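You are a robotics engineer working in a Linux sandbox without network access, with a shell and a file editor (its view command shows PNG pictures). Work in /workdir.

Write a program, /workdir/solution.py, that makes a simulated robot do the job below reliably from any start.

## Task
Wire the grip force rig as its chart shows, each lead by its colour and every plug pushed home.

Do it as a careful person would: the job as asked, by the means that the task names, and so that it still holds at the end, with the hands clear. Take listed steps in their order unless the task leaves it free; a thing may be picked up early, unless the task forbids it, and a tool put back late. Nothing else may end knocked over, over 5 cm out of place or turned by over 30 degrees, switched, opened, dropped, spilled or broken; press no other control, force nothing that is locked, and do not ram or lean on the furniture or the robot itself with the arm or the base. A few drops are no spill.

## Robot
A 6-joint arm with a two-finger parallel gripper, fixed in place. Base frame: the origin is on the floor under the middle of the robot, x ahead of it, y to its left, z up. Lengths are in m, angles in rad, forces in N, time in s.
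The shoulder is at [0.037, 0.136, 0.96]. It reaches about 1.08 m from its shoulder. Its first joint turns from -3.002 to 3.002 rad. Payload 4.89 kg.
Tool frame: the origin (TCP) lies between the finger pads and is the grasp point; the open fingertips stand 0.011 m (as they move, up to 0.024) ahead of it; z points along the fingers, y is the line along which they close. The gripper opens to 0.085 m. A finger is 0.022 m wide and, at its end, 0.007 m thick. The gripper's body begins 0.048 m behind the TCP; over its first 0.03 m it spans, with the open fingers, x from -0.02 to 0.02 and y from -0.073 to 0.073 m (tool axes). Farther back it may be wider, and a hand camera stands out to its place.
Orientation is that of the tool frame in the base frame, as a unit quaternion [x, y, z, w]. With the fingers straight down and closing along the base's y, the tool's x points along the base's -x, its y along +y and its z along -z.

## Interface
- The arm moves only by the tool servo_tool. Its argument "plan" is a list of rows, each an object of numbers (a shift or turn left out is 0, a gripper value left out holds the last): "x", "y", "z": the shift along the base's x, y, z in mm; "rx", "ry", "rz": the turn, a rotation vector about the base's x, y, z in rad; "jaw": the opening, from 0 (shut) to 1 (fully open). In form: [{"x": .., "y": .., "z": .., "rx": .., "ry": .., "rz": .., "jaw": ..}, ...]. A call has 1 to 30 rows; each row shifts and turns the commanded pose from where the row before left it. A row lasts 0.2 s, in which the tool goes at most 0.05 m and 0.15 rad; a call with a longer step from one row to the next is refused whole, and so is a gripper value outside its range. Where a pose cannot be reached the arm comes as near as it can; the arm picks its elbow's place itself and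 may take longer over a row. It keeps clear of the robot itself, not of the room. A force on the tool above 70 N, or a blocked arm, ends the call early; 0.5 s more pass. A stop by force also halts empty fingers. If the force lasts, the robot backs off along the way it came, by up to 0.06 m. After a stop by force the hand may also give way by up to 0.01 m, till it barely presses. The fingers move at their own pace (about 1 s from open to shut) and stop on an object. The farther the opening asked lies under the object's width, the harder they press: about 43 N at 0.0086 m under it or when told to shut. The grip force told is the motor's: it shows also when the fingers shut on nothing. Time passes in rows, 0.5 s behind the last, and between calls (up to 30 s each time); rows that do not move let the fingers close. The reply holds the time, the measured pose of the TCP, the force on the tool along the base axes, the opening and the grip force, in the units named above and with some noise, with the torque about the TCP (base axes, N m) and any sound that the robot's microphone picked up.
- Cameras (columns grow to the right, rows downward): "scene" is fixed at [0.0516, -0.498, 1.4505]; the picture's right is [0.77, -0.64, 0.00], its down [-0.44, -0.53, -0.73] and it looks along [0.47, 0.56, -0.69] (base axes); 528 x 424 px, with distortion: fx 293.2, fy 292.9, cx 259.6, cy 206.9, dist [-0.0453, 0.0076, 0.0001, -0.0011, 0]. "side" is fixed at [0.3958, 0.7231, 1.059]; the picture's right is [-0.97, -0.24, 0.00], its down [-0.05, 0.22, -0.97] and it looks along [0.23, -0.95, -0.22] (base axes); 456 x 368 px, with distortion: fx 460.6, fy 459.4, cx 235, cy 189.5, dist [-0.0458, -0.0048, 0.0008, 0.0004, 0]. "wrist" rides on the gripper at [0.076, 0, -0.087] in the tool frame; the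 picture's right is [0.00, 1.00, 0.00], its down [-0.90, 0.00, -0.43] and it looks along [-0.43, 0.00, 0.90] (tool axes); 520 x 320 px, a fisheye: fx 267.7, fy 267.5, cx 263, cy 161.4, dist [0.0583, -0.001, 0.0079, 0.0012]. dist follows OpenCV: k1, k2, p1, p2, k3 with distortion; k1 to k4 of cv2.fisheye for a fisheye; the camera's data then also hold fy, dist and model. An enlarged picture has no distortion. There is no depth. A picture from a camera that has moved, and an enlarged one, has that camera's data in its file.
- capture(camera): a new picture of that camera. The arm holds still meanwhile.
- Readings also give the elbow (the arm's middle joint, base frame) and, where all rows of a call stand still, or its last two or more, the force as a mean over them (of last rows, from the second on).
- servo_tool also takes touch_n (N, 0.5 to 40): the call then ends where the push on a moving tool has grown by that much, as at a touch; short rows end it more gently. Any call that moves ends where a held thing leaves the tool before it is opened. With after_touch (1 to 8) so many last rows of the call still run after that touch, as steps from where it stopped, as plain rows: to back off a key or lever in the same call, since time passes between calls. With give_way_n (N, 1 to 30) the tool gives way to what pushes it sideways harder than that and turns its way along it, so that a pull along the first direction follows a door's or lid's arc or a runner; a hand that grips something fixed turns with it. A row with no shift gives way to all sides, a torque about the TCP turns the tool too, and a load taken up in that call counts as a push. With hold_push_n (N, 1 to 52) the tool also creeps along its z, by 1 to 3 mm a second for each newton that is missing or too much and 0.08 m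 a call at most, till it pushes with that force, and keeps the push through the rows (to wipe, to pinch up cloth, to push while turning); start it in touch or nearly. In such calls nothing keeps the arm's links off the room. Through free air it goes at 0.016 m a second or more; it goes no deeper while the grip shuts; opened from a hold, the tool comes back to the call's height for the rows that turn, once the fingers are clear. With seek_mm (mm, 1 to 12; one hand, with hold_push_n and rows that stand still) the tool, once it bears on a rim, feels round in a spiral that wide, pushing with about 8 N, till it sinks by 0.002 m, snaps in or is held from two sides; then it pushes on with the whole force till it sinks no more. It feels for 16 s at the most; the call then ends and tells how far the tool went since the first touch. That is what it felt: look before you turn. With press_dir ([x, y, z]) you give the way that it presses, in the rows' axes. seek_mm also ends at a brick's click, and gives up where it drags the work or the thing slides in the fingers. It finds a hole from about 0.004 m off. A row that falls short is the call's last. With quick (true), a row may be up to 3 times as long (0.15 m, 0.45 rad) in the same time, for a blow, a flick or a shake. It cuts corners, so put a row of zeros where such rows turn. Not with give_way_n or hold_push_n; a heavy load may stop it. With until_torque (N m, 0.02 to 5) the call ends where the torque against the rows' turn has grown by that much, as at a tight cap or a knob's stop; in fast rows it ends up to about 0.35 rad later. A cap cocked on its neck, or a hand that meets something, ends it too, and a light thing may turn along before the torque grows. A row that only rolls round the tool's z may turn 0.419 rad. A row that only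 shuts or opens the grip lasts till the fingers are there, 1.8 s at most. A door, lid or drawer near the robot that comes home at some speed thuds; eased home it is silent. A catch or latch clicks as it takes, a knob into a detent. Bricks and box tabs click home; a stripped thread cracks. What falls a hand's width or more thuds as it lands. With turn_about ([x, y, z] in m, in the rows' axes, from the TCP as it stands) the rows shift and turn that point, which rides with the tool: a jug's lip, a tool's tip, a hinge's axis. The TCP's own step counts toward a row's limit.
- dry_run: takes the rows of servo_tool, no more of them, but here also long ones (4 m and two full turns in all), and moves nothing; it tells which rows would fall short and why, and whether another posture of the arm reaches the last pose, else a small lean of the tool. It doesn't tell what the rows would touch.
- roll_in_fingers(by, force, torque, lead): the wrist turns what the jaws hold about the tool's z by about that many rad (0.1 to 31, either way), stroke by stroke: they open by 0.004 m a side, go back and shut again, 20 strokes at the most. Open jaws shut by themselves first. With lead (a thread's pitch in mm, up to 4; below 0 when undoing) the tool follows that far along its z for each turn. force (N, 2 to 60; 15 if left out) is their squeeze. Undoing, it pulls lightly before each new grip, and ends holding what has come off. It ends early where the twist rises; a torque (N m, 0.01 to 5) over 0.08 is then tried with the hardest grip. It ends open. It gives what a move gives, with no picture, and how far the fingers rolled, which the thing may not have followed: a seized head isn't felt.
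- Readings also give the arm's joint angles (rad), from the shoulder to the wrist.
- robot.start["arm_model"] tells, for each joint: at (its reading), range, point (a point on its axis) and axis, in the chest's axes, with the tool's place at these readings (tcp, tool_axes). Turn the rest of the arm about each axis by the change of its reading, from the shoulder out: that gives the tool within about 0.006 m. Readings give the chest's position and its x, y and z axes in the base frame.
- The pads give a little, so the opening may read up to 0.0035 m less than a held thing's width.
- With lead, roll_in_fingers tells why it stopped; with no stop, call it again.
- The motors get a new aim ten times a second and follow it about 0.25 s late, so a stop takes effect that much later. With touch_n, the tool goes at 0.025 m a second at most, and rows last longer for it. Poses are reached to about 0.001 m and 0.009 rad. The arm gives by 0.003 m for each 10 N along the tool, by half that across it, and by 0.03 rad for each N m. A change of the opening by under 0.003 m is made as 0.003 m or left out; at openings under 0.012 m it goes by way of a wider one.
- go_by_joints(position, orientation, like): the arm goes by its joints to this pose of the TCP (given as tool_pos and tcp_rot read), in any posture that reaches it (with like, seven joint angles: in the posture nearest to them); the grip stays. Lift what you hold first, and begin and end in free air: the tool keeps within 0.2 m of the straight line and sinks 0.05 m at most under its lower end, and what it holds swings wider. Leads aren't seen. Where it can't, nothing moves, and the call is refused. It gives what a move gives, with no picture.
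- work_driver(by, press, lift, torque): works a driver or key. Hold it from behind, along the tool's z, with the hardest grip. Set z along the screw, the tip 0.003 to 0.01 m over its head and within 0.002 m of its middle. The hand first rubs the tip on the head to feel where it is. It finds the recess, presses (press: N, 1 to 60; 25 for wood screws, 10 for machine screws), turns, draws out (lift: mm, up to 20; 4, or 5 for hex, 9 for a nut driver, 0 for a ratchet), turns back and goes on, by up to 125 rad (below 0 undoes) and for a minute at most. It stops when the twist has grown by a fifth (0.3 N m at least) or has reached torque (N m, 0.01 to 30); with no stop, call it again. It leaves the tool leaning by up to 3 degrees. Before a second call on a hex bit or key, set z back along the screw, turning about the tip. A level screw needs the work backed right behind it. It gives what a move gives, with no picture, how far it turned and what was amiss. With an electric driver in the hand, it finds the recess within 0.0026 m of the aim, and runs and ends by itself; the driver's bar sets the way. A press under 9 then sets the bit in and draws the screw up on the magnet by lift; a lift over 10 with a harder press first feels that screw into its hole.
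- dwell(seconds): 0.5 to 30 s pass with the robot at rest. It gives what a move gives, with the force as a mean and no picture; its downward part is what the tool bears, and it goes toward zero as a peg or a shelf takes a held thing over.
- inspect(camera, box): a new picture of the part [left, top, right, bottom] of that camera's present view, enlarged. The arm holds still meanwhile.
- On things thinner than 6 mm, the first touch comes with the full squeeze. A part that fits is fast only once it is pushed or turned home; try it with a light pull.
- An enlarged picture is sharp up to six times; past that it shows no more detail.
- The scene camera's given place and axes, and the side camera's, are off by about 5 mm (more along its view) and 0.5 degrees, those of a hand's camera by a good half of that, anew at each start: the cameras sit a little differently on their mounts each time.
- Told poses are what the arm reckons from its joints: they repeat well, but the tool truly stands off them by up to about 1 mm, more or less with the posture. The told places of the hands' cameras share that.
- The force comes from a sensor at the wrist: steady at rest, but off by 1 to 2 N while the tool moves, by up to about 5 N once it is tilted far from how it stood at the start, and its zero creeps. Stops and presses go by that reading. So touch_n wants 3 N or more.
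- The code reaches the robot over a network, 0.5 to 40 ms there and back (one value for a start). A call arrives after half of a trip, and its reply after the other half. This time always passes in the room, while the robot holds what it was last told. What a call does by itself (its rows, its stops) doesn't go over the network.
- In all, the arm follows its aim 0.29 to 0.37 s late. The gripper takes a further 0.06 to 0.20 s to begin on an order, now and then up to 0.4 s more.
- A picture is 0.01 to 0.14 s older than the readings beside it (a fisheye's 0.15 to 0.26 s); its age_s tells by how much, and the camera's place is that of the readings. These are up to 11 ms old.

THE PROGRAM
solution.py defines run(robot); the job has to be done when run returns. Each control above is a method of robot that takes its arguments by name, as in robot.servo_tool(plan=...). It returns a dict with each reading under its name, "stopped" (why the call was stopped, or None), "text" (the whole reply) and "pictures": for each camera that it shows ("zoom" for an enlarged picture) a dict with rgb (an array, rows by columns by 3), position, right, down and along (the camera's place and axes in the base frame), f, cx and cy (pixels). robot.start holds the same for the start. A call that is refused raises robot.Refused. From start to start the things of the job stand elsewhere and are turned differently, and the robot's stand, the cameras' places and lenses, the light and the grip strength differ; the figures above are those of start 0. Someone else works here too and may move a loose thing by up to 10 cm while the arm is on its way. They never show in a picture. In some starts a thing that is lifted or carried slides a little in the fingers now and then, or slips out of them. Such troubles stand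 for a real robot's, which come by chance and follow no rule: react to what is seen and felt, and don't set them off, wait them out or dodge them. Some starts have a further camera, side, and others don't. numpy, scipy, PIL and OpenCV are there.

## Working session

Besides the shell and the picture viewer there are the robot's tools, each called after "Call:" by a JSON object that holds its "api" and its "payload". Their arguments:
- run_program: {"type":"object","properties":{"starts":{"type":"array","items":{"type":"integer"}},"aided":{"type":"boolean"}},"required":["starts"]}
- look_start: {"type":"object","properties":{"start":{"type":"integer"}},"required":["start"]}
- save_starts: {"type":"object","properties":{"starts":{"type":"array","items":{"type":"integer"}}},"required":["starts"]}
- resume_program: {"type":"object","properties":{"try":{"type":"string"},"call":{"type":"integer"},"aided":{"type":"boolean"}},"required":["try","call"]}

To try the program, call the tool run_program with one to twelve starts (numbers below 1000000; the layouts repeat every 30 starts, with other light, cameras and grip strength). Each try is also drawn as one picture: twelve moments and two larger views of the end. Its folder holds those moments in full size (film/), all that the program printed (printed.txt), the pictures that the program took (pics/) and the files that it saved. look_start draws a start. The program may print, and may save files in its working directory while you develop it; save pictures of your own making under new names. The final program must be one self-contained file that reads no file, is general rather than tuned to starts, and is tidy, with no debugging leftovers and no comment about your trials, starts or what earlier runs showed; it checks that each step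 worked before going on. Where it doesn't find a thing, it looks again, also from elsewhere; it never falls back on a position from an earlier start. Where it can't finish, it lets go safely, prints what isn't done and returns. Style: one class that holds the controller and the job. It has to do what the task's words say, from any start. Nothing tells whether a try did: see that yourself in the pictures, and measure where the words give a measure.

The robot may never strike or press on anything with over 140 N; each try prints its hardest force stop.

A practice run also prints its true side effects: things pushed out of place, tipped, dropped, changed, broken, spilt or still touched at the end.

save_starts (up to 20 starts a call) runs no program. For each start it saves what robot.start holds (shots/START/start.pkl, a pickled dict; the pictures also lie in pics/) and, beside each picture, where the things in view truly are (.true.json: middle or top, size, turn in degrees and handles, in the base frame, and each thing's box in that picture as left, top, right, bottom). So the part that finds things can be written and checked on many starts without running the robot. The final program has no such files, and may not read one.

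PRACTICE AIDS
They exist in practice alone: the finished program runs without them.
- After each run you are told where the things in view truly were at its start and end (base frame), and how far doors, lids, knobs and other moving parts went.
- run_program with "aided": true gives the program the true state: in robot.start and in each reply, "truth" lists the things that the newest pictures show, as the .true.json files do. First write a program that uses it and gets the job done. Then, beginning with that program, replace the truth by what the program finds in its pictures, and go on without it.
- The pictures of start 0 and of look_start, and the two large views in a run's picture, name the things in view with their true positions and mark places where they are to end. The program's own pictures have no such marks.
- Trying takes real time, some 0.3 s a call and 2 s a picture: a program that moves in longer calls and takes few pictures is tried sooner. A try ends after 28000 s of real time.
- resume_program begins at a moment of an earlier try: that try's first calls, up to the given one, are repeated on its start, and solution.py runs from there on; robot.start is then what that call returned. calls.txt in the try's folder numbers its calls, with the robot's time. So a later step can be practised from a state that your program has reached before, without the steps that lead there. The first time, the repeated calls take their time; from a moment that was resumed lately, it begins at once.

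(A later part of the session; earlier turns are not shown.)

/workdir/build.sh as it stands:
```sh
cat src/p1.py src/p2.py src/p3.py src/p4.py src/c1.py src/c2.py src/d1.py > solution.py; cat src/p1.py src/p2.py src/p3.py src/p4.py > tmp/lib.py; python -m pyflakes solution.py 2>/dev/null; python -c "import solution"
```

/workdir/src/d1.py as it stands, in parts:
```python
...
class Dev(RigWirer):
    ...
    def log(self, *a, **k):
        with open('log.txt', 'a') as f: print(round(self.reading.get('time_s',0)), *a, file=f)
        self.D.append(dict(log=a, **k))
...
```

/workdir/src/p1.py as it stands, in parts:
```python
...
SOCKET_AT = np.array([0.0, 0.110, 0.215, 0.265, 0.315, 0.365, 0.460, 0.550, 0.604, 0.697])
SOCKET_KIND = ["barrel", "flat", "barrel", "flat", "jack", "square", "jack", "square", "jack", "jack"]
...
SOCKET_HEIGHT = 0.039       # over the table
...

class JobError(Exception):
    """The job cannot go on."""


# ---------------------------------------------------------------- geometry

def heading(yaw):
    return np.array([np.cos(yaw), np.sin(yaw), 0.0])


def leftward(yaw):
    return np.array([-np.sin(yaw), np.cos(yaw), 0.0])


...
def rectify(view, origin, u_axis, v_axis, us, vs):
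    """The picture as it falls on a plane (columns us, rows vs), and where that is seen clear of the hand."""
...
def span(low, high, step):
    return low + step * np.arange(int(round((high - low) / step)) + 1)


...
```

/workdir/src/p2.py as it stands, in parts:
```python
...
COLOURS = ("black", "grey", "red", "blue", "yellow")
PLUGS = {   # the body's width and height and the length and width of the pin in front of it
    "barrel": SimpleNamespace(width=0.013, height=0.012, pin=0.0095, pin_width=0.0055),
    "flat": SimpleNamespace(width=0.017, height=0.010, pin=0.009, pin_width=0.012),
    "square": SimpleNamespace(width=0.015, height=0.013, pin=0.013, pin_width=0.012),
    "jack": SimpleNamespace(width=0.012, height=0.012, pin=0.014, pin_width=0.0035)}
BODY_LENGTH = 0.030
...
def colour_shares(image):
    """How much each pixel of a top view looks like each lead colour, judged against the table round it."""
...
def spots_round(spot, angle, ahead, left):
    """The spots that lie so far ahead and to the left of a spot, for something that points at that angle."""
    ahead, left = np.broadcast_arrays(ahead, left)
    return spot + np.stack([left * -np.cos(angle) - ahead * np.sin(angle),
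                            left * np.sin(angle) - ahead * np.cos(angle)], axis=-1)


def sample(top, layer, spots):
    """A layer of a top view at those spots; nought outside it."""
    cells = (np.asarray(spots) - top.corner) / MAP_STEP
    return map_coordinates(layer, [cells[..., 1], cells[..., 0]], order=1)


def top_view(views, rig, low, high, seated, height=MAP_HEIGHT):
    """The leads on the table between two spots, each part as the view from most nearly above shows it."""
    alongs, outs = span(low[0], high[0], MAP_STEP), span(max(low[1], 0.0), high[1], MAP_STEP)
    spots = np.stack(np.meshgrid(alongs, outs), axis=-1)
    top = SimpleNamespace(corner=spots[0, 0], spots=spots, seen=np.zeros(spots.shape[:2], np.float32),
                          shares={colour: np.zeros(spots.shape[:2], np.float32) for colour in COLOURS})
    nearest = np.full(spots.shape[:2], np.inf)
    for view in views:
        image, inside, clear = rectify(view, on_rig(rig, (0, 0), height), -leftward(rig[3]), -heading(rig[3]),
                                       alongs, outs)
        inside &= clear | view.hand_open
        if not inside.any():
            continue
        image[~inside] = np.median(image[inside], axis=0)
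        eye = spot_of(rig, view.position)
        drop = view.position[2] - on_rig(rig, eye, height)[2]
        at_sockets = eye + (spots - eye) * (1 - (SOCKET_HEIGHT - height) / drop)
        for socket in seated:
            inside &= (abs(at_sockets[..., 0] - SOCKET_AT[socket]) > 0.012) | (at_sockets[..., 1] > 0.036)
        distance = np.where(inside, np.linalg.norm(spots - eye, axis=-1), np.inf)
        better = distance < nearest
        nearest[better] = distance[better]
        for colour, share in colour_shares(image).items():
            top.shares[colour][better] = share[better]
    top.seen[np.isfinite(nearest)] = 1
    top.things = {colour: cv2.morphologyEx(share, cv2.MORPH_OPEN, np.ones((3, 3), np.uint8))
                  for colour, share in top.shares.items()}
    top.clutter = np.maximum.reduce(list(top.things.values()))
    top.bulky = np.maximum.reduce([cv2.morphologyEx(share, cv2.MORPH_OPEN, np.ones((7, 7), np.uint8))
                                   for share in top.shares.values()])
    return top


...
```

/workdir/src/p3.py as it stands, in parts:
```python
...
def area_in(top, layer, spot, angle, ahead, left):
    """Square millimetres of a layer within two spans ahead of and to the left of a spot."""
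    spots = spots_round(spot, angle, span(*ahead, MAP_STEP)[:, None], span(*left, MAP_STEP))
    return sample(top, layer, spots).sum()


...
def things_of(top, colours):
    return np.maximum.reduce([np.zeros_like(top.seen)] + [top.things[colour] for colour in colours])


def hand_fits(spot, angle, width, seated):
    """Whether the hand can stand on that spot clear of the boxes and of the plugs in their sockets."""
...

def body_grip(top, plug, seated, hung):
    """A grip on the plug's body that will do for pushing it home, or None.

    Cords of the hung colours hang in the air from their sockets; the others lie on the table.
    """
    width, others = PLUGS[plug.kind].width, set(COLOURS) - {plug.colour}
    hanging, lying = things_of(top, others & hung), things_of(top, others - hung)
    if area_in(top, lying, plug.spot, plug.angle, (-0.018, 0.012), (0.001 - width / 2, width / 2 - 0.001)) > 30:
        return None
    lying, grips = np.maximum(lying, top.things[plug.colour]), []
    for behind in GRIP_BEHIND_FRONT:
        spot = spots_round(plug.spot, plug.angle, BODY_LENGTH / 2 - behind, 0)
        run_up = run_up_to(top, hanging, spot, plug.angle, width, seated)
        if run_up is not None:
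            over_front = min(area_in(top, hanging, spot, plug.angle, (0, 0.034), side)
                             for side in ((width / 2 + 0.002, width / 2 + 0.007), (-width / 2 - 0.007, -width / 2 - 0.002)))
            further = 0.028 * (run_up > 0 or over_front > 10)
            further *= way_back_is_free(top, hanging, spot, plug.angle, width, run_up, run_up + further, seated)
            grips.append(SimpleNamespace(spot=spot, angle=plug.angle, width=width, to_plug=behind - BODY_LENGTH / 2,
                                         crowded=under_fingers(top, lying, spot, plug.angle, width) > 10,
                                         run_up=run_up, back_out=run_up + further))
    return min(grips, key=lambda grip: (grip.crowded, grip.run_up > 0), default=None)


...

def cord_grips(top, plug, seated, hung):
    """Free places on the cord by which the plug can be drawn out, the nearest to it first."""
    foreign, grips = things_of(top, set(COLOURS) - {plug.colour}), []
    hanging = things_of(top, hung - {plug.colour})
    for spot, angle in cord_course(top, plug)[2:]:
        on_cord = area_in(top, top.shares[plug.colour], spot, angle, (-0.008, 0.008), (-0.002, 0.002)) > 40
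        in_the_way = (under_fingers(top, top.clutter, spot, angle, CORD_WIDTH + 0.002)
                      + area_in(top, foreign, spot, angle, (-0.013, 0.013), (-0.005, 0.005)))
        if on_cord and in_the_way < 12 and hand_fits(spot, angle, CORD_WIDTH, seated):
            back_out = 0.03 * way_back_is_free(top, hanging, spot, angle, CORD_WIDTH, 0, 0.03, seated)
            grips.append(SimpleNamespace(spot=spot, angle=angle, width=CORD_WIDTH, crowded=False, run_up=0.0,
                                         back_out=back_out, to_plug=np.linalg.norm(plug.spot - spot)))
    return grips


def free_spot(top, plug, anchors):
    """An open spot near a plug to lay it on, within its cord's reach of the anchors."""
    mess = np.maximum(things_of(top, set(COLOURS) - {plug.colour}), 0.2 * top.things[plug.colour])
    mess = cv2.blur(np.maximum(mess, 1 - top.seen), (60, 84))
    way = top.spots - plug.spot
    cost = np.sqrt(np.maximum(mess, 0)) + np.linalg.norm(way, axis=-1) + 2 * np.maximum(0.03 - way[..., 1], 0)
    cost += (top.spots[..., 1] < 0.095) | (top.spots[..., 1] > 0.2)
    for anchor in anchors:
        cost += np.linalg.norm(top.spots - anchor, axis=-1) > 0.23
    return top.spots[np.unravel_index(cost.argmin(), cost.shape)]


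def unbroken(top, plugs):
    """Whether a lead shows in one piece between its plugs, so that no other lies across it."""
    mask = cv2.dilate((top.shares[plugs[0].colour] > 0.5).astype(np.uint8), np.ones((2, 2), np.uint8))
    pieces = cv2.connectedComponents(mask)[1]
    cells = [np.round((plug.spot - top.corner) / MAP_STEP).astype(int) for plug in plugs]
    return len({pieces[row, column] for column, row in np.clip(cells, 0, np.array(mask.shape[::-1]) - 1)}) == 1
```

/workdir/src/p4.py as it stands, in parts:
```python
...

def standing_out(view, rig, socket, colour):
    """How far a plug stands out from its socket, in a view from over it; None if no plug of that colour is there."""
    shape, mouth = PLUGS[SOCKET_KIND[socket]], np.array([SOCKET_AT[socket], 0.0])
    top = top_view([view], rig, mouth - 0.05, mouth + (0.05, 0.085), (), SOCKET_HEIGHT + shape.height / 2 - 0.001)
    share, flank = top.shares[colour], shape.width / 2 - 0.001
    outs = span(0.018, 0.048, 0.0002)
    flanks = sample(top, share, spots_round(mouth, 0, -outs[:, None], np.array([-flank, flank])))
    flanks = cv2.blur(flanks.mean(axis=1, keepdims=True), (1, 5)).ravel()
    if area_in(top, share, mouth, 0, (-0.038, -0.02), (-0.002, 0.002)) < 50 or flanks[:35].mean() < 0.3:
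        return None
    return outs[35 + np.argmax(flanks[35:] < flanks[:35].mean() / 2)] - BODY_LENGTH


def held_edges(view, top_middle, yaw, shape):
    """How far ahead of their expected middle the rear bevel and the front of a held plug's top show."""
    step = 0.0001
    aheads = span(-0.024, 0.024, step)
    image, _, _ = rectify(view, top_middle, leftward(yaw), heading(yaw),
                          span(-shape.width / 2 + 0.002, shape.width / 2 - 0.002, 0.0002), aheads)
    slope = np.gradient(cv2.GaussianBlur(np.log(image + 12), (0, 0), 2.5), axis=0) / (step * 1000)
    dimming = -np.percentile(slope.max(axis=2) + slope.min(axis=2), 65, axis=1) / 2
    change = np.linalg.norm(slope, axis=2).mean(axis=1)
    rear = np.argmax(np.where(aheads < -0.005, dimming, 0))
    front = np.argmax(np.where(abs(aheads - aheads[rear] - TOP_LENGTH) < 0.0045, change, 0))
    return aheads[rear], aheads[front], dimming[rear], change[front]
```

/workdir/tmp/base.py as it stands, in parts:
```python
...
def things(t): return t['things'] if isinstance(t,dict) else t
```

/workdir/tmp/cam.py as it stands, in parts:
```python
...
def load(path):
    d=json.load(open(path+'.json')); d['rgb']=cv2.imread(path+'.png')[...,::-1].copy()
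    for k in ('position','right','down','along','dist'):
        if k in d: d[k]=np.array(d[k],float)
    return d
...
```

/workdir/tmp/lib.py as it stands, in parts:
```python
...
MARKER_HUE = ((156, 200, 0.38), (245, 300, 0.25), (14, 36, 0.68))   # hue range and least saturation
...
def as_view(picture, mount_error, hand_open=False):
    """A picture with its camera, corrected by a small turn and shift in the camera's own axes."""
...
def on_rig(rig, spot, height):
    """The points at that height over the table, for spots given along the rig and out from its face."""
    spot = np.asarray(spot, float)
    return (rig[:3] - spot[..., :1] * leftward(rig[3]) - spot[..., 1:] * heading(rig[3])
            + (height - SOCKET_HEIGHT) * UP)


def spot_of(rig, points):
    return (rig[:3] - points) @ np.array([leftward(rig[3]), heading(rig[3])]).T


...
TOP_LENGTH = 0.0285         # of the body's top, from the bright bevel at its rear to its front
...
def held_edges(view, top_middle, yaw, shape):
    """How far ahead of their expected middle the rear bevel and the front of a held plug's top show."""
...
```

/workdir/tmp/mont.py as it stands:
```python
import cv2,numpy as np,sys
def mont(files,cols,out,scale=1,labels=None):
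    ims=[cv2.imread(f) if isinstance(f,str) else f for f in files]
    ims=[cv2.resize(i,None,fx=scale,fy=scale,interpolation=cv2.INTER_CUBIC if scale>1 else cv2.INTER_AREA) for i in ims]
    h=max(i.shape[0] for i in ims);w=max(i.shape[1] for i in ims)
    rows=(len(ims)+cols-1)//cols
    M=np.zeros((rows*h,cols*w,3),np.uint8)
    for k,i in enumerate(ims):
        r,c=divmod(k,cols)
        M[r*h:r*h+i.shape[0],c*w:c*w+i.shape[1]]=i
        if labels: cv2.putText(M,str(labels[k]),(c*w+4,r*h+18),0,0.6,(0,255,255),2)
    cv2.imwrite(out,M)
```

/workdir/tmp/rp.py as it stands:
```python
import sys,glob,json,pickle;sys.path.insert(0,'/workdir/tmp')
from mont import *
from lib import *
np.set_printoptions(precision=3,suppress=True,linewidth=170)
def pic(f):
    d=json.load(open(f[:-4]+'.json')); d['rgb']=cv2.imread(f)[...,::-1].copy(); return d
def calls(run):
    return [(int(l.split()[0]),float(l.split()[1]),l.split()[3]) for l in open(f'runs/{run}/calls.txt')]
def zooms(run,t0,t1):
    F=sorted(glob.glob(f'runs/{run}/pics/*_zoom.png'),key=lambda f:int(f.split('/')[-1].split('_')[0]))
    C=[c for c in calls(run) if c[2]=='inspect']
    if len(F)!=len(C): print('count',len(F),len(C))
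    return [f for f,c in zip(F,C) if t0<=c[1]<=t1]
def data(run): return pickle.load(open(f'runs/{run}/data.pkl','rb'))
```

View /workdir/tmp/a.png

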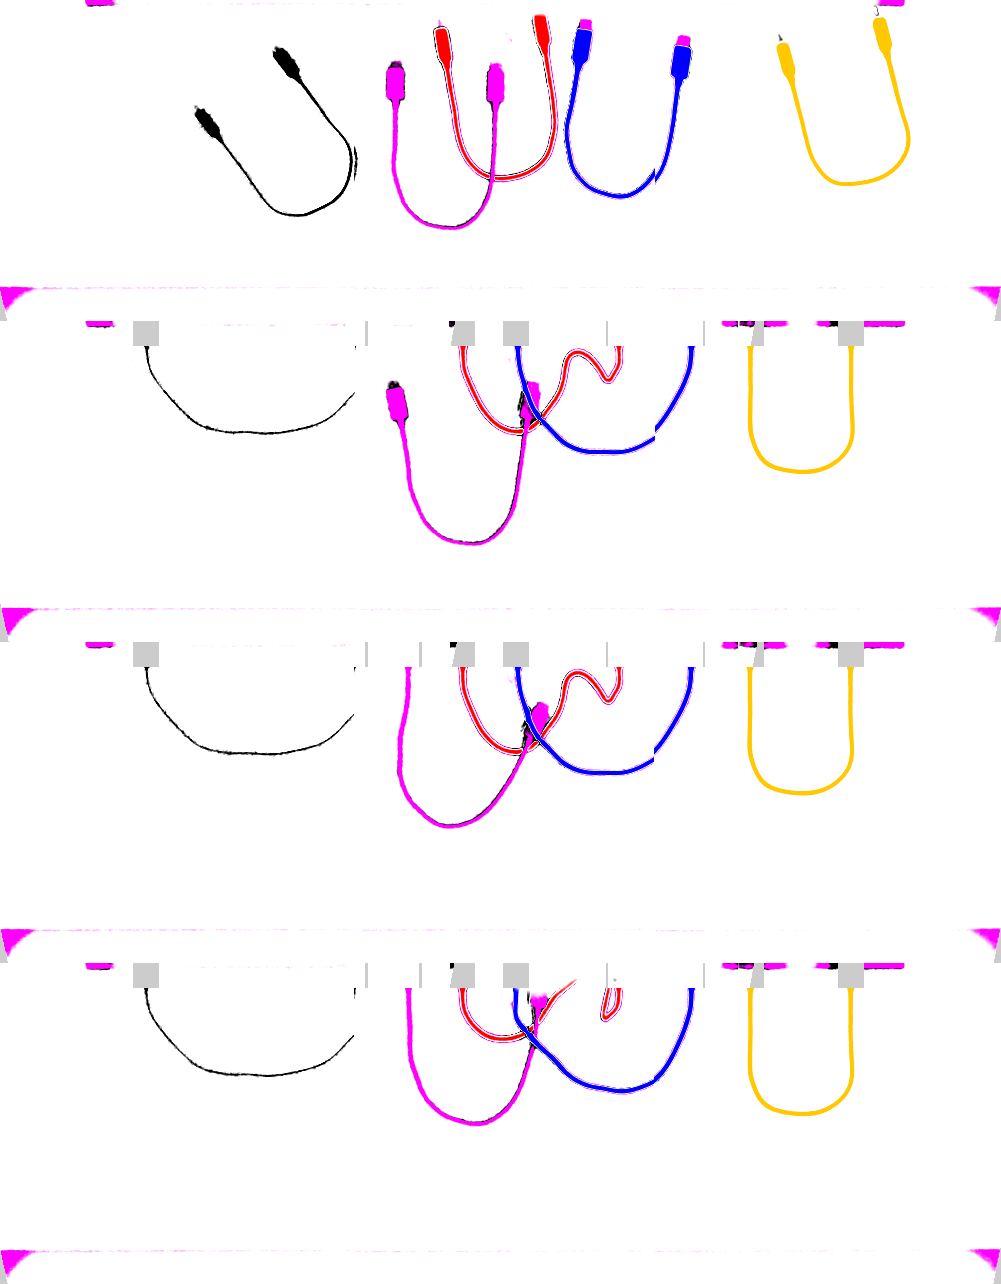

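View /workdir/tmp/b.png

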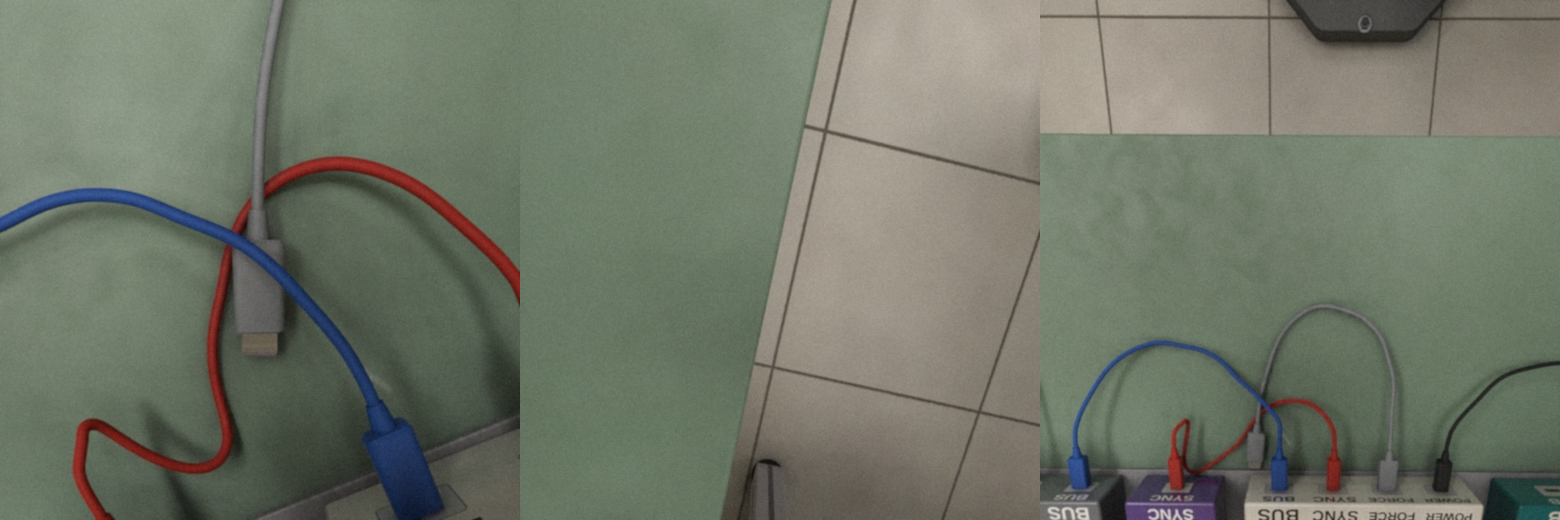

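```bash
cd /workdir && grep -e see -e askew -e slip -e ' plug ' runs/013_start11/log.txt | cut -c1-120; python -c "
import sys;sys.path.insert(0,'tmp')
from rp import *
r='013_start11'
D=data(r)
P=[d for d in D if 'pic' in d and (70<d['time']<90 or 460<d['time']<580)]
C=[d for d in D if 'check' in d]
mont([cv2.resize(d['pic']['rgb'][...,::-1],(300,300)) for d in P]+[cv2.resize(d['check']['rgb'][...,::-1],(300,300)) for d in C[2:]],6,'tmp/a.png',labels=[int(d['time']) for d in P]+['']*5)
"
```

```text
62 plug black 2 [0.136 0.062] 39 0.91 (0, 0, 0)
70   see 20.5 19.2: -15.3 L28.5 0.1 1.6 [-3.0, 0.1, 19.1, 90]
83   see 18.7 19.2: -10.5 L25.2 0.1 2.4 [-3.0, -0.7, 18.9, 90]
83 slip 0.0030000000000000027
116 plug blue 7 [0.531 0.062] -9 0.95 (0, 0, 0)
128   see 20.5 18.8: -13.2 L28.2 0.5 1.9 [-7.0, -1.0, 18.2, 90]
138   see 20.8 18.8: -13.3 L28.3 0.5 2.2 [-7.9, -0.1, 19.3, 90]
176 plug blue 5 [0.434 0.045] 6 0.95 (0, 0, 0)
184   see 20.5 19.6: -13.5 L28.5 0.4 1.5 [-6.7, -0.2, 19.0, 90]
196   see 20.5 19.6: -13.7 L28.5 0.4 2.3 [-6.3, -0.2, 19.2, 90]
239 plug yellow 9 [0.731 0.034] 15 0.81 (1, 0, 0)
247   see 24.5 23.0: -14.0 L28.4 0.5 1.0 [-10.4, -0.5, 22.9, 90]
258   see 24.0 23.0: -13.8 L28.3 0.5 0.5 [-10.3, -0.2, 22.4, 90]
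293 plug yellow 8 [0.634 0.06 ] -9 0.93 (0, 0, 0)
301   see 20.5 20.0: -13.9 L28.3 0.4 1.2 [-6.8, -0.6, 19.9, 90]
311   see 20.1 20.0: -13.7 L28.3 0.5 1.1 [-6.8, -0.9, 20.0, 90]
348 plug red 4 [0.293 0.044] 9 0.93 (0, 0, 0)
360   see 20.5 19.4: -15.3 L28.3 0.2 1.4 [-6.0, -0.9, 19.3, 90]
367   see 18.7 19.4: -13.2 L28.4 0.3 2.0 [-6.2, -0.8, 19.3, 90]
405 plug red 6 [0.392 0.032] 9 0.86 None
454 plug red 6 [0.475 0.161] -24 0.93 (0, 0, 0)
466   see 20.5 19.9: -6.5 L24.1 0.1 0.1 [-5.9, -0.0, 16.8, 72]
466 askew -0.004399999999999998 0.027500000000000004
499 plug red 6 [0.414 0.177] -21 0.84 (0, 0, 0)
511   see 20.5 18.6: -7.2 L26.4 0.3 0.7 [-6.6, -0.3, 12.5, 82]
511 askew -0.002100000000000001 0.026800000000000004
544 plug red 6 [0.49  0.212] -66 0.9 (0, 0, 0)
552   see 20.5 18.8: -11.0 L27.4 0.1 0.5 [-6.7, 0.3, 16.7, 86]
567   see 23.0 18.8: -13.6 L27.7 0.2 0.5 [-7.1, -1.0, 17.0, 86]
608 plug black 0 [0.055 0.124] -6 0.92 (0, 0, 0)
620   see 20.5 19.5: -13.6 L28.3 0.5 2.2 [-5.7, 0.0, 19.4, 90]
630   see 20.4 19.5: -13.5 L28.5 0.5 1.1 [-5.5, 0.1, 19.5, 90]
668 plug black 2 [0.128 0.112] -39 0.91 (0, 0, 0)
679   see 20.5 19.8: -13.7 L28.2 0.2 1.9 [-5.3, -0.1, 19.7, 90]
693   see 20.3 19.8: -13.3 L28.2 0.3 2.4 [-4.8, -0.1, 19.9, 90]
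732 plug grey 3 [0.246 0.082] 12 0.9 (0, 0, 0)
740   see 20.5 20.4: -14.2 L28.4 0.2 1.4 [-4.1, -1.0, 20.3, 90]
750   see 19.8 20.4: -13.5 L28.5 0.3 1.2 [-3.8, -0.4, 19.6, 90]
792 plug grey 1 [0.387 0.081] -21 0.75 (0, 50, 78)
```

View /workdir/tmp/a.png

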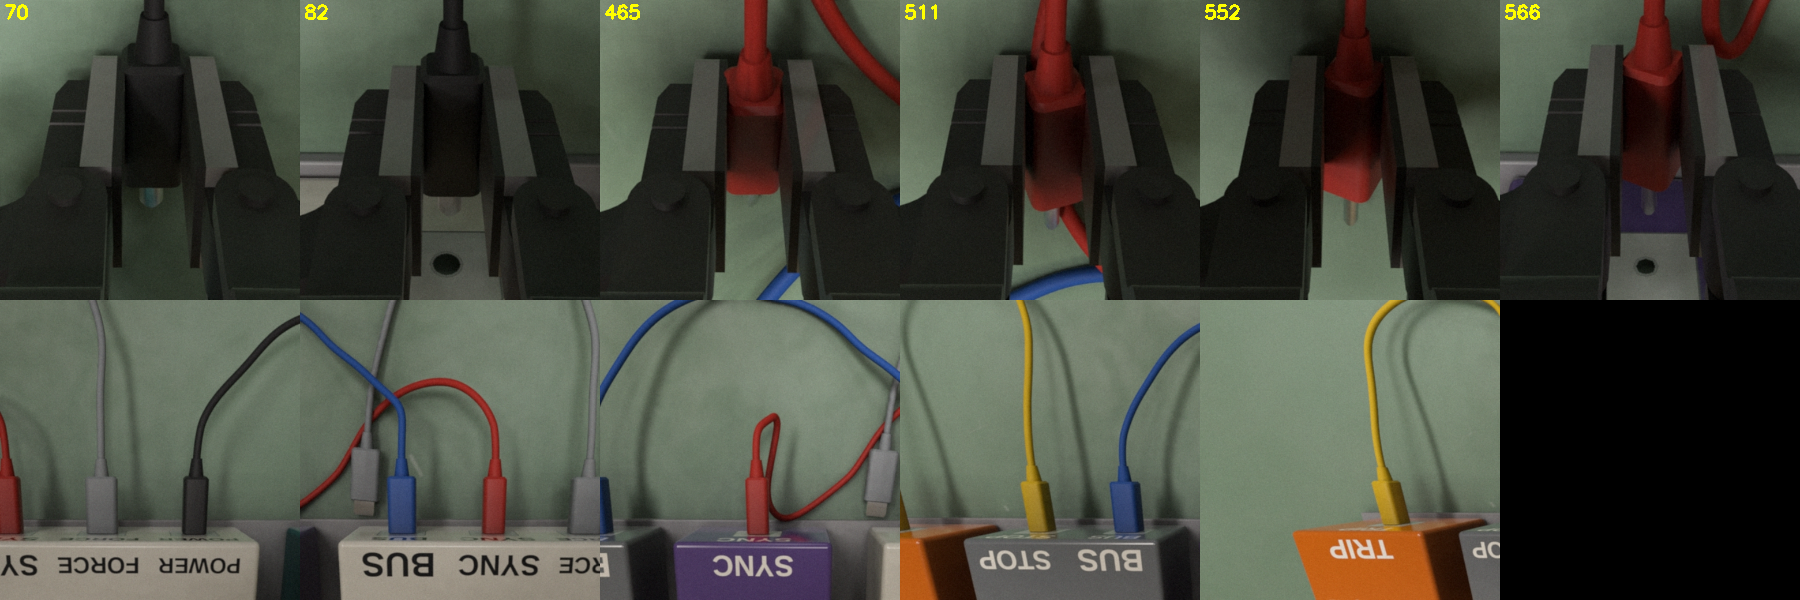

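```bash
cd /workdir && ls shots/0 shots/0/pics; python - <<'E'
import json,glob,numpy as np
t=json.load(open(glob.glob('shots/0/pics/*scene*.true.json')[0]))
print(json.dumps(t)[:1500])
E
ls tmp
```

```text
shots/0:
pics
start.pkl

shots/0/pics:
000_scene.json
000_scene.png
000_scene.true.json
000_side.json
000_side.png
000_side.true.json
000_wrist.json
000_wrist.png
000_wrist.true.json
{"time_s": 0.0, "things": [{"name": "black lead", "centre": [0.592, 0.166, 0.743], "corners": [[0.666, 0.125, 0.746], [0.654, 0.224, 0.746], [0.556, 0.205, 0.742], [0.563, 0.124, 0.742]], "top_z": 0.746, "box": [241, 173, 278, 197]}, {"name": "black plug", "centre": [0.677, 0.227, 0.746], "size": [0.013, 0.012, 0.048], "yaw": -83.0, "tilt": 90, "foot_top_z": [0.74, 0.752], "box": [258, 168, 267, 174]}, {"name": "black plug", "centre": [0.689, 0.127, 0.746], "size": [0.013, 0.012, 0.048], "yaw": -83.0, "tilt": 90, "foot_top_z": [0.74, 0.752], "box": [277, 178, 286, 185]}, {"name": "grey lead", "centre": [0.518, -0.044, 0.743], "corners": [[0.592, -0.001, 0.745], [0.485, -0.006, 0.742], [0.474, -0.072, 0.742], [0.582, -0.101, 0.745]], "top_z": 0.745, "box": [263, 211, 306, 241]}, {"name": "grey plug", "centre": [0.614, -0.004, 0.745], "size": [0.017, 0.01, 0.048], "yaw": -96.0, "tilt": 90, "foot_top_z": [0.74, 0.75], "box": [287, 204, 298, 212]}, {"name": "grey plug", "centre": [0.603, -0.103, 0.745], "size": [0.017, 0.01, 0.048], "yaw": -96.0, "tilt": 90, "foot_top_z": [0.74, 0.75], "box": [305, 222, 317, 230]}, {"name": "red lead", "centre": [0.607, -0.057, 0.749], "corners": [[0.684, -0.094, 0.746], [0.66, 0.003, 0.746], [0.566, -0.025, 0.749], [0.586, -0.102, 0.752]], "top_z": 0.752, "box": [285, 201, 325, 228]}, {"name": "red plug", "centre": [0.683, 0.009, 0.746], "size": [0.012, 0.012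, 0.053], "yaw": -76.0, "tilt": 90, "foot_top_z": [0.74, 0.752], "box": [299, 194, 307, 
a.png
b.png
base.py
cam.py
ed.py
lib.py
mont.py
rp.py
t1.py
t10.py
t11.py
t12.py
t13.py
t2.py
t3.py
t4.py
t5.py
t6.py
t7.py
t8.py
t9.py
tab.py
```

```bash
cd /workdir && cat tmp/base.py | head -40; python - <<'E'
import json,glob,numpy as np
for s in range(30):
    t=json.load(open(f'shots/{s}/pics/000_scene.true.json'))
    print(s,sorted({x['name'] for x in t['things'] if 'plug' not in x['name'] and 'lead' not in x['name']}), sum('plug' in x['name'] for x in t['things']), end=' | ')
E
```

```text
import numpy as np, cv2, pickle
from scipy.spatial.transform import Rotation as Rot
np.set_printoptions(precision=4,suppress=True,linewidth=160)
DOWN=Rot.from_quat([0,1,0,0])
def ori(yaw=0,pitch=0):
    # pitch>0: fingers point toward +heading
    return Rot.from_euler('z',yaw)*Rot.from_euler('y',-pitch)*DOWN
class B:
    def __init__(s,robot):
        s.r=robot; s.last=robot.start
        s.p=np.array(robot.start['tool_pos'],float); s.R=Rot.from_quat(robot.start['tcp_rot'])
    def go(s,p,R=None,jaw=None,step=0.04,hold=0,**kw):
        R=R or s.R
        p=np.array(p,float)
        d=p-s.p; rv=(R*s.R.inv()).as_rotvec()
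        n=max(1,int(np.ceil(max(np.linalg.norm(d)/step,np.linalg.norm(rv)/0.12))))
        row=dict(x=d[0]*1000/n,y=d[1]*1000/n,z=d[2]*1000/n,rx=rv[0]/n,ry=rv[1]/n,rz=rv[2]/n)
        if jaw is not None: row['jaw']=jaw
        rows=[row]*n+[dict(x=0)]*hold
        while rows:
            s.last=s.r.servo_tool(plan=rows[:30],**kw); rows=rows[30:]
        s.p=p; s.R=R
        return s.last
    def cam(s):
        s.pic=s.r.capture(camera='wrist')['pictures']['wrist']; return s.pic
    def zoom(s,P,half):
        # P world point, half: half-size in wrist px
        R=s.R.as_matrix(); c=s.p+R@[0.076,0,-0.087]
        A=np.array([[0,1,0],[-0.903,0,-0.429],[-0.429,0,0.903]])@R.T
        q=A@(np.array(P)-c); r=np.hypot(q[0],q[1]); t=np.arctan2(r,q[2]); td=t*(1+0.0583*t*t)
        u,v=263+267.7*td*q[0]/r,161.4+267.7*td*q[1]/r
        box=[int(max(0,u-half)),int(max(0,v-half)),int(min(520,u+half)),int(min(320,v+half))]
        r=s.r.inspect(camera='wrist',box=box); s.truth=r.get('truth'); return r['pictures']['zoom']
    def say(s,t='',r=None):
        r=r or s.last
        e=(Rot.from_quat(r['tcp_rot'])*s.R.inv()).as_rotvec()
        extra=[l for l in r['text'].split('\n') if not l.startswith(('time_s','tool_pos','tcp_rot','wrist_force','moment','grip_width','grasp_force','joint','elbow','chest'))]
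        print(t,r['time_s'],np.array(r['tool_pos']),e.round(3),'F',r['wrist_force'],'M',r['moment'],r['grip_width'],r['grasp_force'],r['stopped'],extra)
    def sync(s):
        s.p=np.array(s.last['tool_pos'],float)
0 [] 10 | 1 [] 10 | 2 [] 10 | 3 [] 10 | 4 [] 10 | 5 [] 10 | 6 [] 10 | 7 [] 10 | 8 [] 10 | 9 [] 10 | 10 [] 10 | 11 [] 10 | 12 [] 10 | 13 [] 10 | 14 [] 10 | 15 [] 10 | 16 [] 10 | 17 [] 10 | 18 [] 10 | 19 [] 10 | 20 [] 10 | 21 [] 10 | 22 [] 10 | 23 [] 10 | 24 [] 10 | 25 [] 10 | 26 [] 10 | 27 [] 10 | 28 [] 10 | 29 [] 10 | 
```

```bash
cd /workdir && for r in 001 002 003 004 005 006 007 008 009 010 011 012; do echo -n "$r: "; ls -d runs/${r}_* | sed 's/.*start//' | tr '\n' ' '; echo; done; ls runs/00[6-9]_start1/ 2>/dev/null | tr '\n' ' '
```

```text
001: 
002: 1 
003: 
004: 0 
005: 1 2 3 4 5 6 
006: 0 
007: 0 
008: 0 1 10 11 12 14 19 27 3 7 
009: 0 10 11 12 14 3 
010: 0 1 
011: 0 1 10 11 12 14 2 3 
012: 0 11 
calls.txt film film.png pics printed.txt solution.py ls: cannot access 'runs/001_*': No such file or directory
ls: cannot access 'runs/003_*': No such file or directory
```

```bash
cd /workdir && cat > tmp/lay.py <<'E'
import sys;sys.path.insert(0,'tmp')
from rp import *
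out={}
for s in range(30):
    st=pickle.load(open(f'shots/{s}/start.pkl','rb'))
    p=st['pictures']['scene']; rgb=p['rgb']
    hsv=cv2.cvtColor(rgb.astype(np.float32)/255,cv2.COLOR_RGB2HSV)
    K=np.array([[p['f'],0,p['cx']],[0,p.get('fy',p['f']),p['cy']],[0,0,1]])
    A=np.array([p['right'],p['down'],p['along']])
    res=[]
    for lo,hi,sat in MARKER_HUE:
        m=((hsv[...,0]>lo)&(hsv[...,0]<hi)&(hsv[...,1]>sat)&(hsv[...,2]>.1)).astype(np.uint8)
        m=cv2.morphologyEx(m,cv2.MORPH_CLOSE,np.ones((3,3),np.uint8)); m=cv2.morphologyEx(m,cv2.MORPH_OPEN,np.ones((3,3),np.uint8))
        n,_,stt,c=cv2.connectedComponentsWithStats(m)
        L=[]
        for i in range(1,n):
            u=cv2.undistortPoints(c[i].reshape(1,1,2),K,np.array(p['dist'],float)).ravel()
            ray=np.array([*u,1])@A; P=np.array(p['position'])+ray*(0.79-p['position'][2])/ray[2]
            if .5<P[0]<1.0 and abs(P[1])<.7: L.append((stt[i,4],P))
        res.append(max(L,key=lambda x:x[0])[1][:2] if L else np.array([np.nan]*2))
    print(s,np.round(res,2).tolist(),end=' | ')
    out[s]=res
pickle.dump(out,open('tmp/mark.pkl','wb'))
E
python tmp/lay.py
```

```text
0 [[0.79, 0.11], [0.79, -0.24], [0.79, -0.48]] | 1 [[0.88, 0.12], [0.9, -0.23], [0.91, -0.48]] | 2 [[0.84, 0.12], [0.83, -0.24], [0.83, -0.47]] | 3 [[0.81, 0.04], [0.83, -0.33], [0.83, -0.56]] | 4 [[0.88, 0.13], [0.89, -0.21], [0.88, -0.44]] | 5 [[0.8, 0.12], [0.8, -0.23], [0.81, -0.47]] | 6 [[0.89, 0.05], [0.89, -0.3], [0.89, -0.53]] | 7 [[0.84, 0.12], [0.84, -0.24], [0.84, -0.45]] | 8 [[0.84, 0.07], [0.83, -0.27], [0.85, -0.51]] | 9 [[0.86, 0.04], [0.86, -0.32], [0.89, -0.61]] | 10 [[0.88, 0.0], [0.88, -0.33], [nan, nan]] | 11 [[0.86, 0.13], [0.86, -0.19], [0.87, -0.43]] | 12 [[0.94, 0.15], [0.94, -0.21], [0.94, -0.44]] | 13 [[0.85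, -0.0], [0.84, -0.35], [0.85, -0.59]] | 14 [[0.81, 0.1], [0.81, -0.26], [0.81, -0.49]] | 15 [[0.83, 0.17], [0.84, -0.19], [nan, nan]] | 16 [[0.89, 0.04], [0.89, -0.31], [0.9, -0.54]] | 17 [[0.89, 0.16], [0.89, -0.2], [0.89, -0.43]] | 18 [[0.89, 0.15], [0.9, -0.2], [0.91, -0.44]] | 19 [[0.8, 0.1], [0.8, -0.26], [0.8, -0.49]] | 20 [[0.89, 0.05], [0.89, -0.31], [0.9, -0.56]] | 21 [[0.87, -0.01], [0.87, -0.35], [0.88, -0.58]] | 22 [[0.85, 0.1], [0.86, -0.25], [0.87, -0.5]] | 23 [[0.79, 0.15], [0.81, -0.23], [0.81, -0.45]] | 24 [[0.89, 0.1], [0.88, -0.25], [0.89, -0.48]] | 25 [[0.78, 0.02], [0.77, -0.31], [0.78, -0.56]] | 26 [[0.91, 0.12], [0.91, -0.24], [0.91, -0.48]] | 27 [[0.8, 0.16], [0.82, -0.21], [0.82, -0.45]] | 28 [[0.87, 0.07], [0.85, -0.29], [0.86, -0.53]] | 29 [[0.83, 0.16], [0.84, -0.19], [0.84, -0.42]] | 
```

```bash
cd /workdir && cat > tmp/t14.py <<'E'
import sys;sys.path.insert(0,'tmp')
from rp import *
import os
R={}
for f in sorted(glob.glob('runs/01[1-3]_*/data.pkl')):
    for d in pickle.load(open(f,'rb')):
        if 'pic' in d and d.get('truth') is not None:
            t=d['truth'];turn=Rotation.from_quat(d['quat']);sh=d['shape']
            e=turn.inv().apply(t['centre']-d['pos'])
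            if t['tilt']<88 or np.linalg.norm(e)>.04: continue
            tf=-e[0]+(0.039-sh.pin)/2
            view=as_view(d['pic'],d['err'])
            ac=turn.as_matrix()[:,1];yaw=np.arctan2(-ac[0],ac[1])
            ih=np.array([BODY_LENGTH/2-d['front'],0,d['below']-sh.height/2])
            rear,fore,s1,s2=held_edges(view,d['pos']+turn.apply(ih),yaw,sh)
            R.setdefault(t['name'],[]).append(((d['front']+rear+TOP_LENGTH-.015-tf)*1e3,(d['front']+fore-.015-tf)*1e3,s1,s2))
for k,v in R.items():
    v=np.array(v);print(k,len(v),'rear',np.percentile(v[:,0],[0,10,50,90,100]),'fore',np.percentile(v[:,1],[0,10,50,90,100]),'s',v[:,2].min().round(2),v[:,3].min().round(2))
E
python tmp/t14.py
```

```text
red plug 14 rear [-0.836 -0.642  0.027  0.928  1.077] fore [-0.934 -0.594 -0.025  0.898  1.177] s 0.24 1.03
black plug 18 rear [-0.457 -0.336  0.318  1.055  3.914] fore [-0.757 -0.283  0.279  0.96   1.13 ] s 0.09 0.84
grey plug 15 rear [-0.76  -0.634  0.118  0.616  0.962] fore [-1.348 -0.707  0.138  0.518  0.962] s 0.2 0.22
blue plug 17 rear [-1.303 -0.759  0.1    0.793  1.039] fore [-1.203 -0.799  0.101  0.781  1.039] s 0.34 1.4
yellow plug 18 rear [-0.589 -0.446  0.242  0.976  1.074] fore [-0.789 -0.463  0.385  0.849  1.149] s 0.41 0.52
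```

```bash
cd /workdir && cat tmp/ed.py && mkdir -p old && cp -r src old/src013 && python - <<'E'
import sys;sys.path.insert(0,'tmp')
def sub(f,a,b,n=1):
    s=open(f).read(); assert s.count(a)>=1,(f,a); assert n==0 or s.count(a)==n,(f,a,s.count(a)); open(f,'w').write(s.replace(a,b))
def cut(f,a,b,new):
    s=open(f).read(); i=s.index(a); j=s.index(b,i) if b else len(s); open(f,'w').write(s[:i]+new+s[j:])
sub('src/p1.py','''class JobError(Exception):
    """The job cannot go on."""


''','')
# top view
sub('src/p2.py','''    """The leads on the table between two spots, each part as the view from most nearly above shows it."""''',
'''    """The leads on the table between two spots, each part as the view from most nearly above shows it.

    The seated plugs, given as their colours by socket, are left out.
    """''')
cut('src/p2.py','''        at_sockets = eye''','''    top.seen[np.isfinite''','''        at_sockets = eye + (spots - eye) * (1 - (SOCKET_HEIGHT - height) / drop)
        shares = colour_shares(image)
        for socket, colour in seated.items():
            shares[colour] *= (abs(at_sockets[..., 0] - SOCKET_AT[socket]) > 0.012) | (at_sockets[..., 1] > 0.036)
        distance = np.where(inside, np.linalg.norm(spots - eye, axis=-1), np.inf)
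        better = distance < nearest
        nearest[better] = distance[better]
        for colour in COLOURS:
            top.shares[colour][better] = shares[colour][better]
''')
# grips
cut('src/p3.py','def body_grip(','''    if area_in(top, lying''','''def body_grip(top, plug, seated):
    """A grip on the plug's body that will do for pushing it home, or None.

    The cords of seated plugs hang in the air; the others lie on the table.
    """
    width, others, hung = PLUGS[plug.kind].width, set(COLOURS) - {plug.colour}, set(seated.values())
    hanging, lying = things_of(top, others & hung), things_of(top, others - hung)
''')
sub('src/p3.py','def cord_grips(top, plug, seated, hung):','def cord_grips(top, plug, seated):')
sub('src/p3.py','things_of(top, hung - {plug.colour})','things_of(top, set(seated.values()) - {plug.colour})')
cut('src/p3.py','def free_spot(',None,'''def free_spot(top, plug, anchors):
    """An open spot near a plug to lay it on, within its cord's reach of the anchors."""
    mess = np.maximum(things_of(top, set(COLOURS) - {plug.colour}), 1 - top.seen)
    own = top.things[plug.colour] * (np.linalg.norm(top.spots - plug.spot, axis=-1) > 0.07)
    under_plug, under_hand = (np.sqrt(abs(cv2.blur(np.maximum(mess, 0.3 * own), size))) for size in ((28, 60), (60, 84)))
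    way = top.spots - plug.spot
    cost = under_plug + 0.4 * under_hand + 2 * np.linalg.norm(way, axis=-1) + 4 * np.maximum(0.015 - way[..., 1], 0)
    cost += (top.spots[..., 1] < 0.095) | (top.spots[..., 1] > 0.2)
    for anchor in anchors:
        cost += np.linalg.norm(top.spots - anchor, axis=-1) > 0.23
    return top.spots[np.unravel_index(cost.argmin(), cost.shape)]


def lies_under(top, colour, other):
    """Whether the other lead lies across this one: it then joins two pieces that show of it."""
    own = cv2.dilate((top.shares[colour] > 0.5).astype(np.uint8), np.ones((2, 2), np.uint8))
    over = cv2.dilate((top.things[other] > 0.5).astype(np.uint8), np.ones((7, 7), np.uint8))
    apart, joined = (cv2.connectedComponents(mask)[1][top.things[colour] > 0.5] for mask in (own, own | over))
    large = np.bincount(apart)[apart] > 60
    return len(set(apart[large])) > len(set(joined[large]))


def shuts_in(socket, plug):
    """Whether a plug in that socket would leave the hand no room at this loose one."""
    spot = spots_round(plug.spot, plug.angle, -0.003, 0)
    return not hand_fits(spot, plug.angle, PLUGS[plug.kind].width, [socket])
''')
cut('src/p4.py','def standing_out(',None,'''def standing_out(view, rig, socket, colour):
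    """How far a plug stands out from its socket, seen from over its cord; None if no plug of that colour is there."""
    shape, mouth = PLUGS[SOCKET_KIND[socket]], np.array([SOCKET_AT[socket], 0.0])
    top = top_view([view], rig, mouth + (-0.05, 0.017), mouth + (0.05, 0.085), {}, SOCKET_HEIGHT - shape.height / 2)
    share, flank = top.shares[colour], shape.width / 2 - 0.001
    outs = span(0.019, 0.048, 0.0002)
    flanks = sample(top, share, spots_round(mouth, 0, -outs[:, None], np.array([-flank, flank])))
    flanks = cv2.blur(flanks.min(axis=1, keepdims=True), (1, 5)).ravel()
    if flanks[:30].mean() < 0.3:
        return None
    return outs[30 + np.argmax(flanks[30:] < flanks[:30].mean() / 2)] - BODY_LENGTH


def held_edges(view, top_middle, yaw, shape):
    """How far ahead of their expected middle the rear bevel and the front of a held plug's top show."""
    step = 0.0001
    aheads = span(-0.024, 0.024, step)
    image, _, _ = rectify(view, top_middle, leftward(yaw), heading(yaw),
                          span(-shape.width / 2 + 0.002, shape.width / 2 - 0.002, 0.0002), aheads)
    slope = np.gradient(cv2.GaussianBlur(np.log(image + 12), (0, 0), 2.5), axis=0) / (step * 1000)
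    dimming = -np.percentile(slope.max(axis=2) + slope.min(axis=2), 65, axis=1) / 2
    change = np.linalg.norm(slope, axis=2).mean(axis=1)
    excess = abs(aheads - aheads[:, None] - TOP_LENGTH)
    merit = np.outer(dimming + 0.1, change) * (excess < 0.0045) * (1 + 0.6 * (excess < 0.0006))
    return aheads[list(np.unravel_index(merit.argmax(), merit.shape))]
''')
E
sh build.sh; sed -i 's/rear,fore,s1,s2=held_edges(view,d\[.pos.\]+turn.apply(ih),yaw,sh)/rear,fore=held_edges(view,d["pos"]+turn.apply(ih),yaw,sh);s1=fore-rear-TOP_LENGTH;s2=-s1/' tmp/t14.py; sed -i 's/round(2)/round(4)/g' tmp/t14.py; python tmp/t14.py
cat > tmp/t15.py <<'E'
import sys;sys.path.insert(0,'tmp')
from rp import *
W='black grey black grey red blue red blue yellow yellow'.split()
for r in sys.argv[1:]:
    o=[]
    for d in data(r):
        if 'check' in d:
            v=as_view(d['check'],d['err'],True)
            for s in d['group']:
                x=standing_out(v,d['rig'],s,W[s]); o.append(None if x is None else round(float(x)*1e3,1))
        if 'pic' in d and d.get('truth') is not None and d['truth']['tilt']<88:
            turn=Rotation.from_quat(d['quat']);sh=d['shape'];view=as_view(d['pic'],d['err'])
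            ac=turn.as_matrix()[:,1];yaw=np.arctan2(-ac[0],ac[1])
            ih=np.array([BODY_LENGTH/2-d['front'],0,d['below']-sh.height/2])
            e=held_edges(view,d['pos']+turn.apply(ih),yaw,sh);print('tilt',d['truth']['tilt'],e*1e3,(e[1]-e[0])*1e3)
    print(r,o)
E
python tmp/t15.py 013_start0 013_start11
```

```text
def sub(f,*pairs):
    s=open(f).read()
    for a,b in zip(pairs[::2],pairs[1::2]):
        assert a in s,(f,a)
        s=s.replace(a,b)
    open(f,'w').write(s)
def cut(f,a,b,new):
    s=open(f).read(); i=s.index(a); j=s.index(b,i) if b else len(s)
    open(f,'w').write(s[:i]+new+s[j:])
red plug 14 rear [-0.836 -0.642  0.027  0.928  1.077] fore [-0.934 -0.594 -0.025  0.898  1.177] s -0.0002 -0.0003
black plug 18 rear [-0.457 -0.336  0.318  0.974  1.113] fore [-0.757 -0.283  0.279  0.96   1.13 ] s -0.0003 -0.0002
grey plug 15 rear [-0.76  -0.363  0.231  2.882  4.818] fore [-1.348 -0.466  0.231  3.242  5.418] s -0.0016 -0.0006
blue plug 17 rear [-1.303 -0.759  0.1    0.793  1.039] fore [-1.203 -0.799  0.101  0.781  1.039] s -0.0003 -0.0002
yellow plug 18 rear [-0.589 -0.446  0.242  0.976  1.074] fore [-0.789 -0.463  0.385  0.849  1.149] s -0.0002 -0.0003
013_start0 [-2.8, -1.6, -2.4, -2.2, -1.8, -1.6, -1.8, -1.0, -1.6, -1.6]
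tilt 72 [-14.8  14.2] 29.000000000000004
tilt 82 [-7.2 19.2] 26.4
tilt 86 [-11.4  16.5] 27.900000000000002
tilt 86 [-13.6  14.3] 27.900000000000002
013_start11 [-2.4, None, -2.4, None, -2.4, -1.6, -0.8, -2.2, None, -3.4]
```

```bash
cd /workdir && python - <<'E'
import sys;sys.path.insert(0,'tmp')
from ed import *
sub('src/p4.py','np.outer(dimming + 0.1, change) * (excess < 0.0045) * (1 + 0.6 * (excess < 0.0006))','np.outer(dimming + 0.02, np.sqrt(change)) * (excess < 0.0045) * (1 + 0.5 * (excess < 0.0006))')
E
sh build.sh;  python tmp/t14.py; python tmp/t15.py 013_start11; python - <<'E'
import sys;sys.path.insert(0,'tmp')
from rp import *
W='black grey black grey red blue red blue yellow yellow'.split()
I=[]
for d in data('013_start11'):
    if 'check' in d:
        v=as_view(d['check'],d['err'],True)
        for s in d['group']:
            if s in(3,5,7,8,9):
                m=np.array([SOCKET_AT[s],0]);h=SOCKET_HEIGHT-PLUGS[SOCKET_KIND[s]].height/2
                top=top_view([v],d['rig'],m+(-.05,.017),m+(.05,.085),{},h)
                im,_,_=rectify(v,on_rig(d['rig'],(0,0),h),-leftward(d['rig'][3]),-heading(d['rig'][3]),top.spots[0,:,0],top.spots[:,0,1])
                print(s,spot_of(d['rig'],v.position))
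                I.append(np.vstack([im[...,::-1],np.dstack([top.shares[W[s]]*255]*3)]).astype(np.uint8))
mont(I,5,'tmp/a.png',2.5)
E
```

```text
red plug 14 rear [-0.836 -0.642  0.027  0.928  1.077] fore [-0.934 -0.594 -0.025  0.898  1.177] s -0.0002 -0.0003
black plug 18 rear [-0.457 -0.336  0.318  0.974  1.113] fore [-0.757 -0.283  0.279  0.96   1.13 ] s -0.0003 -0.0002
grey plug 15 rear [-0.76  -0.634  0.118  0.616  0.962] fore [-1.348 -0.707  0.138  0.518  0.962] s -0.0016 -0.0003
blue plug 17 rear [-1.303 -0.759  0.1    0.793  1.039] fore [-1.203 -0.799  0.101  0.781  1.039] s -0.0003 -0.0002
yellow plug 18 rear [-0.589 -0.446  0.242  0.976  1.074] fore [-0.789 -0.463  0.385  0.849  1.149] s -0.0002 -0.0003
tilt 72 [-11.2  14.2] 25.400000000000006
tilt 82 [-7.2 19.2] 26.4
tilt 86 [-11.4  16.5] 27.900000000000002
tilt 86 [-13.6  14.3] 27.900000000000002
013_start11 [-2.4, None, -2.4, None, -2.4, -1.6, -0.8, -2.2, None, -3.4]
3 [0.244 0.034]
5 [0.344 0.035]
7 [0.442 0.038]
8 [0.442 0.038]
9 [0.452 0.04 ]
```

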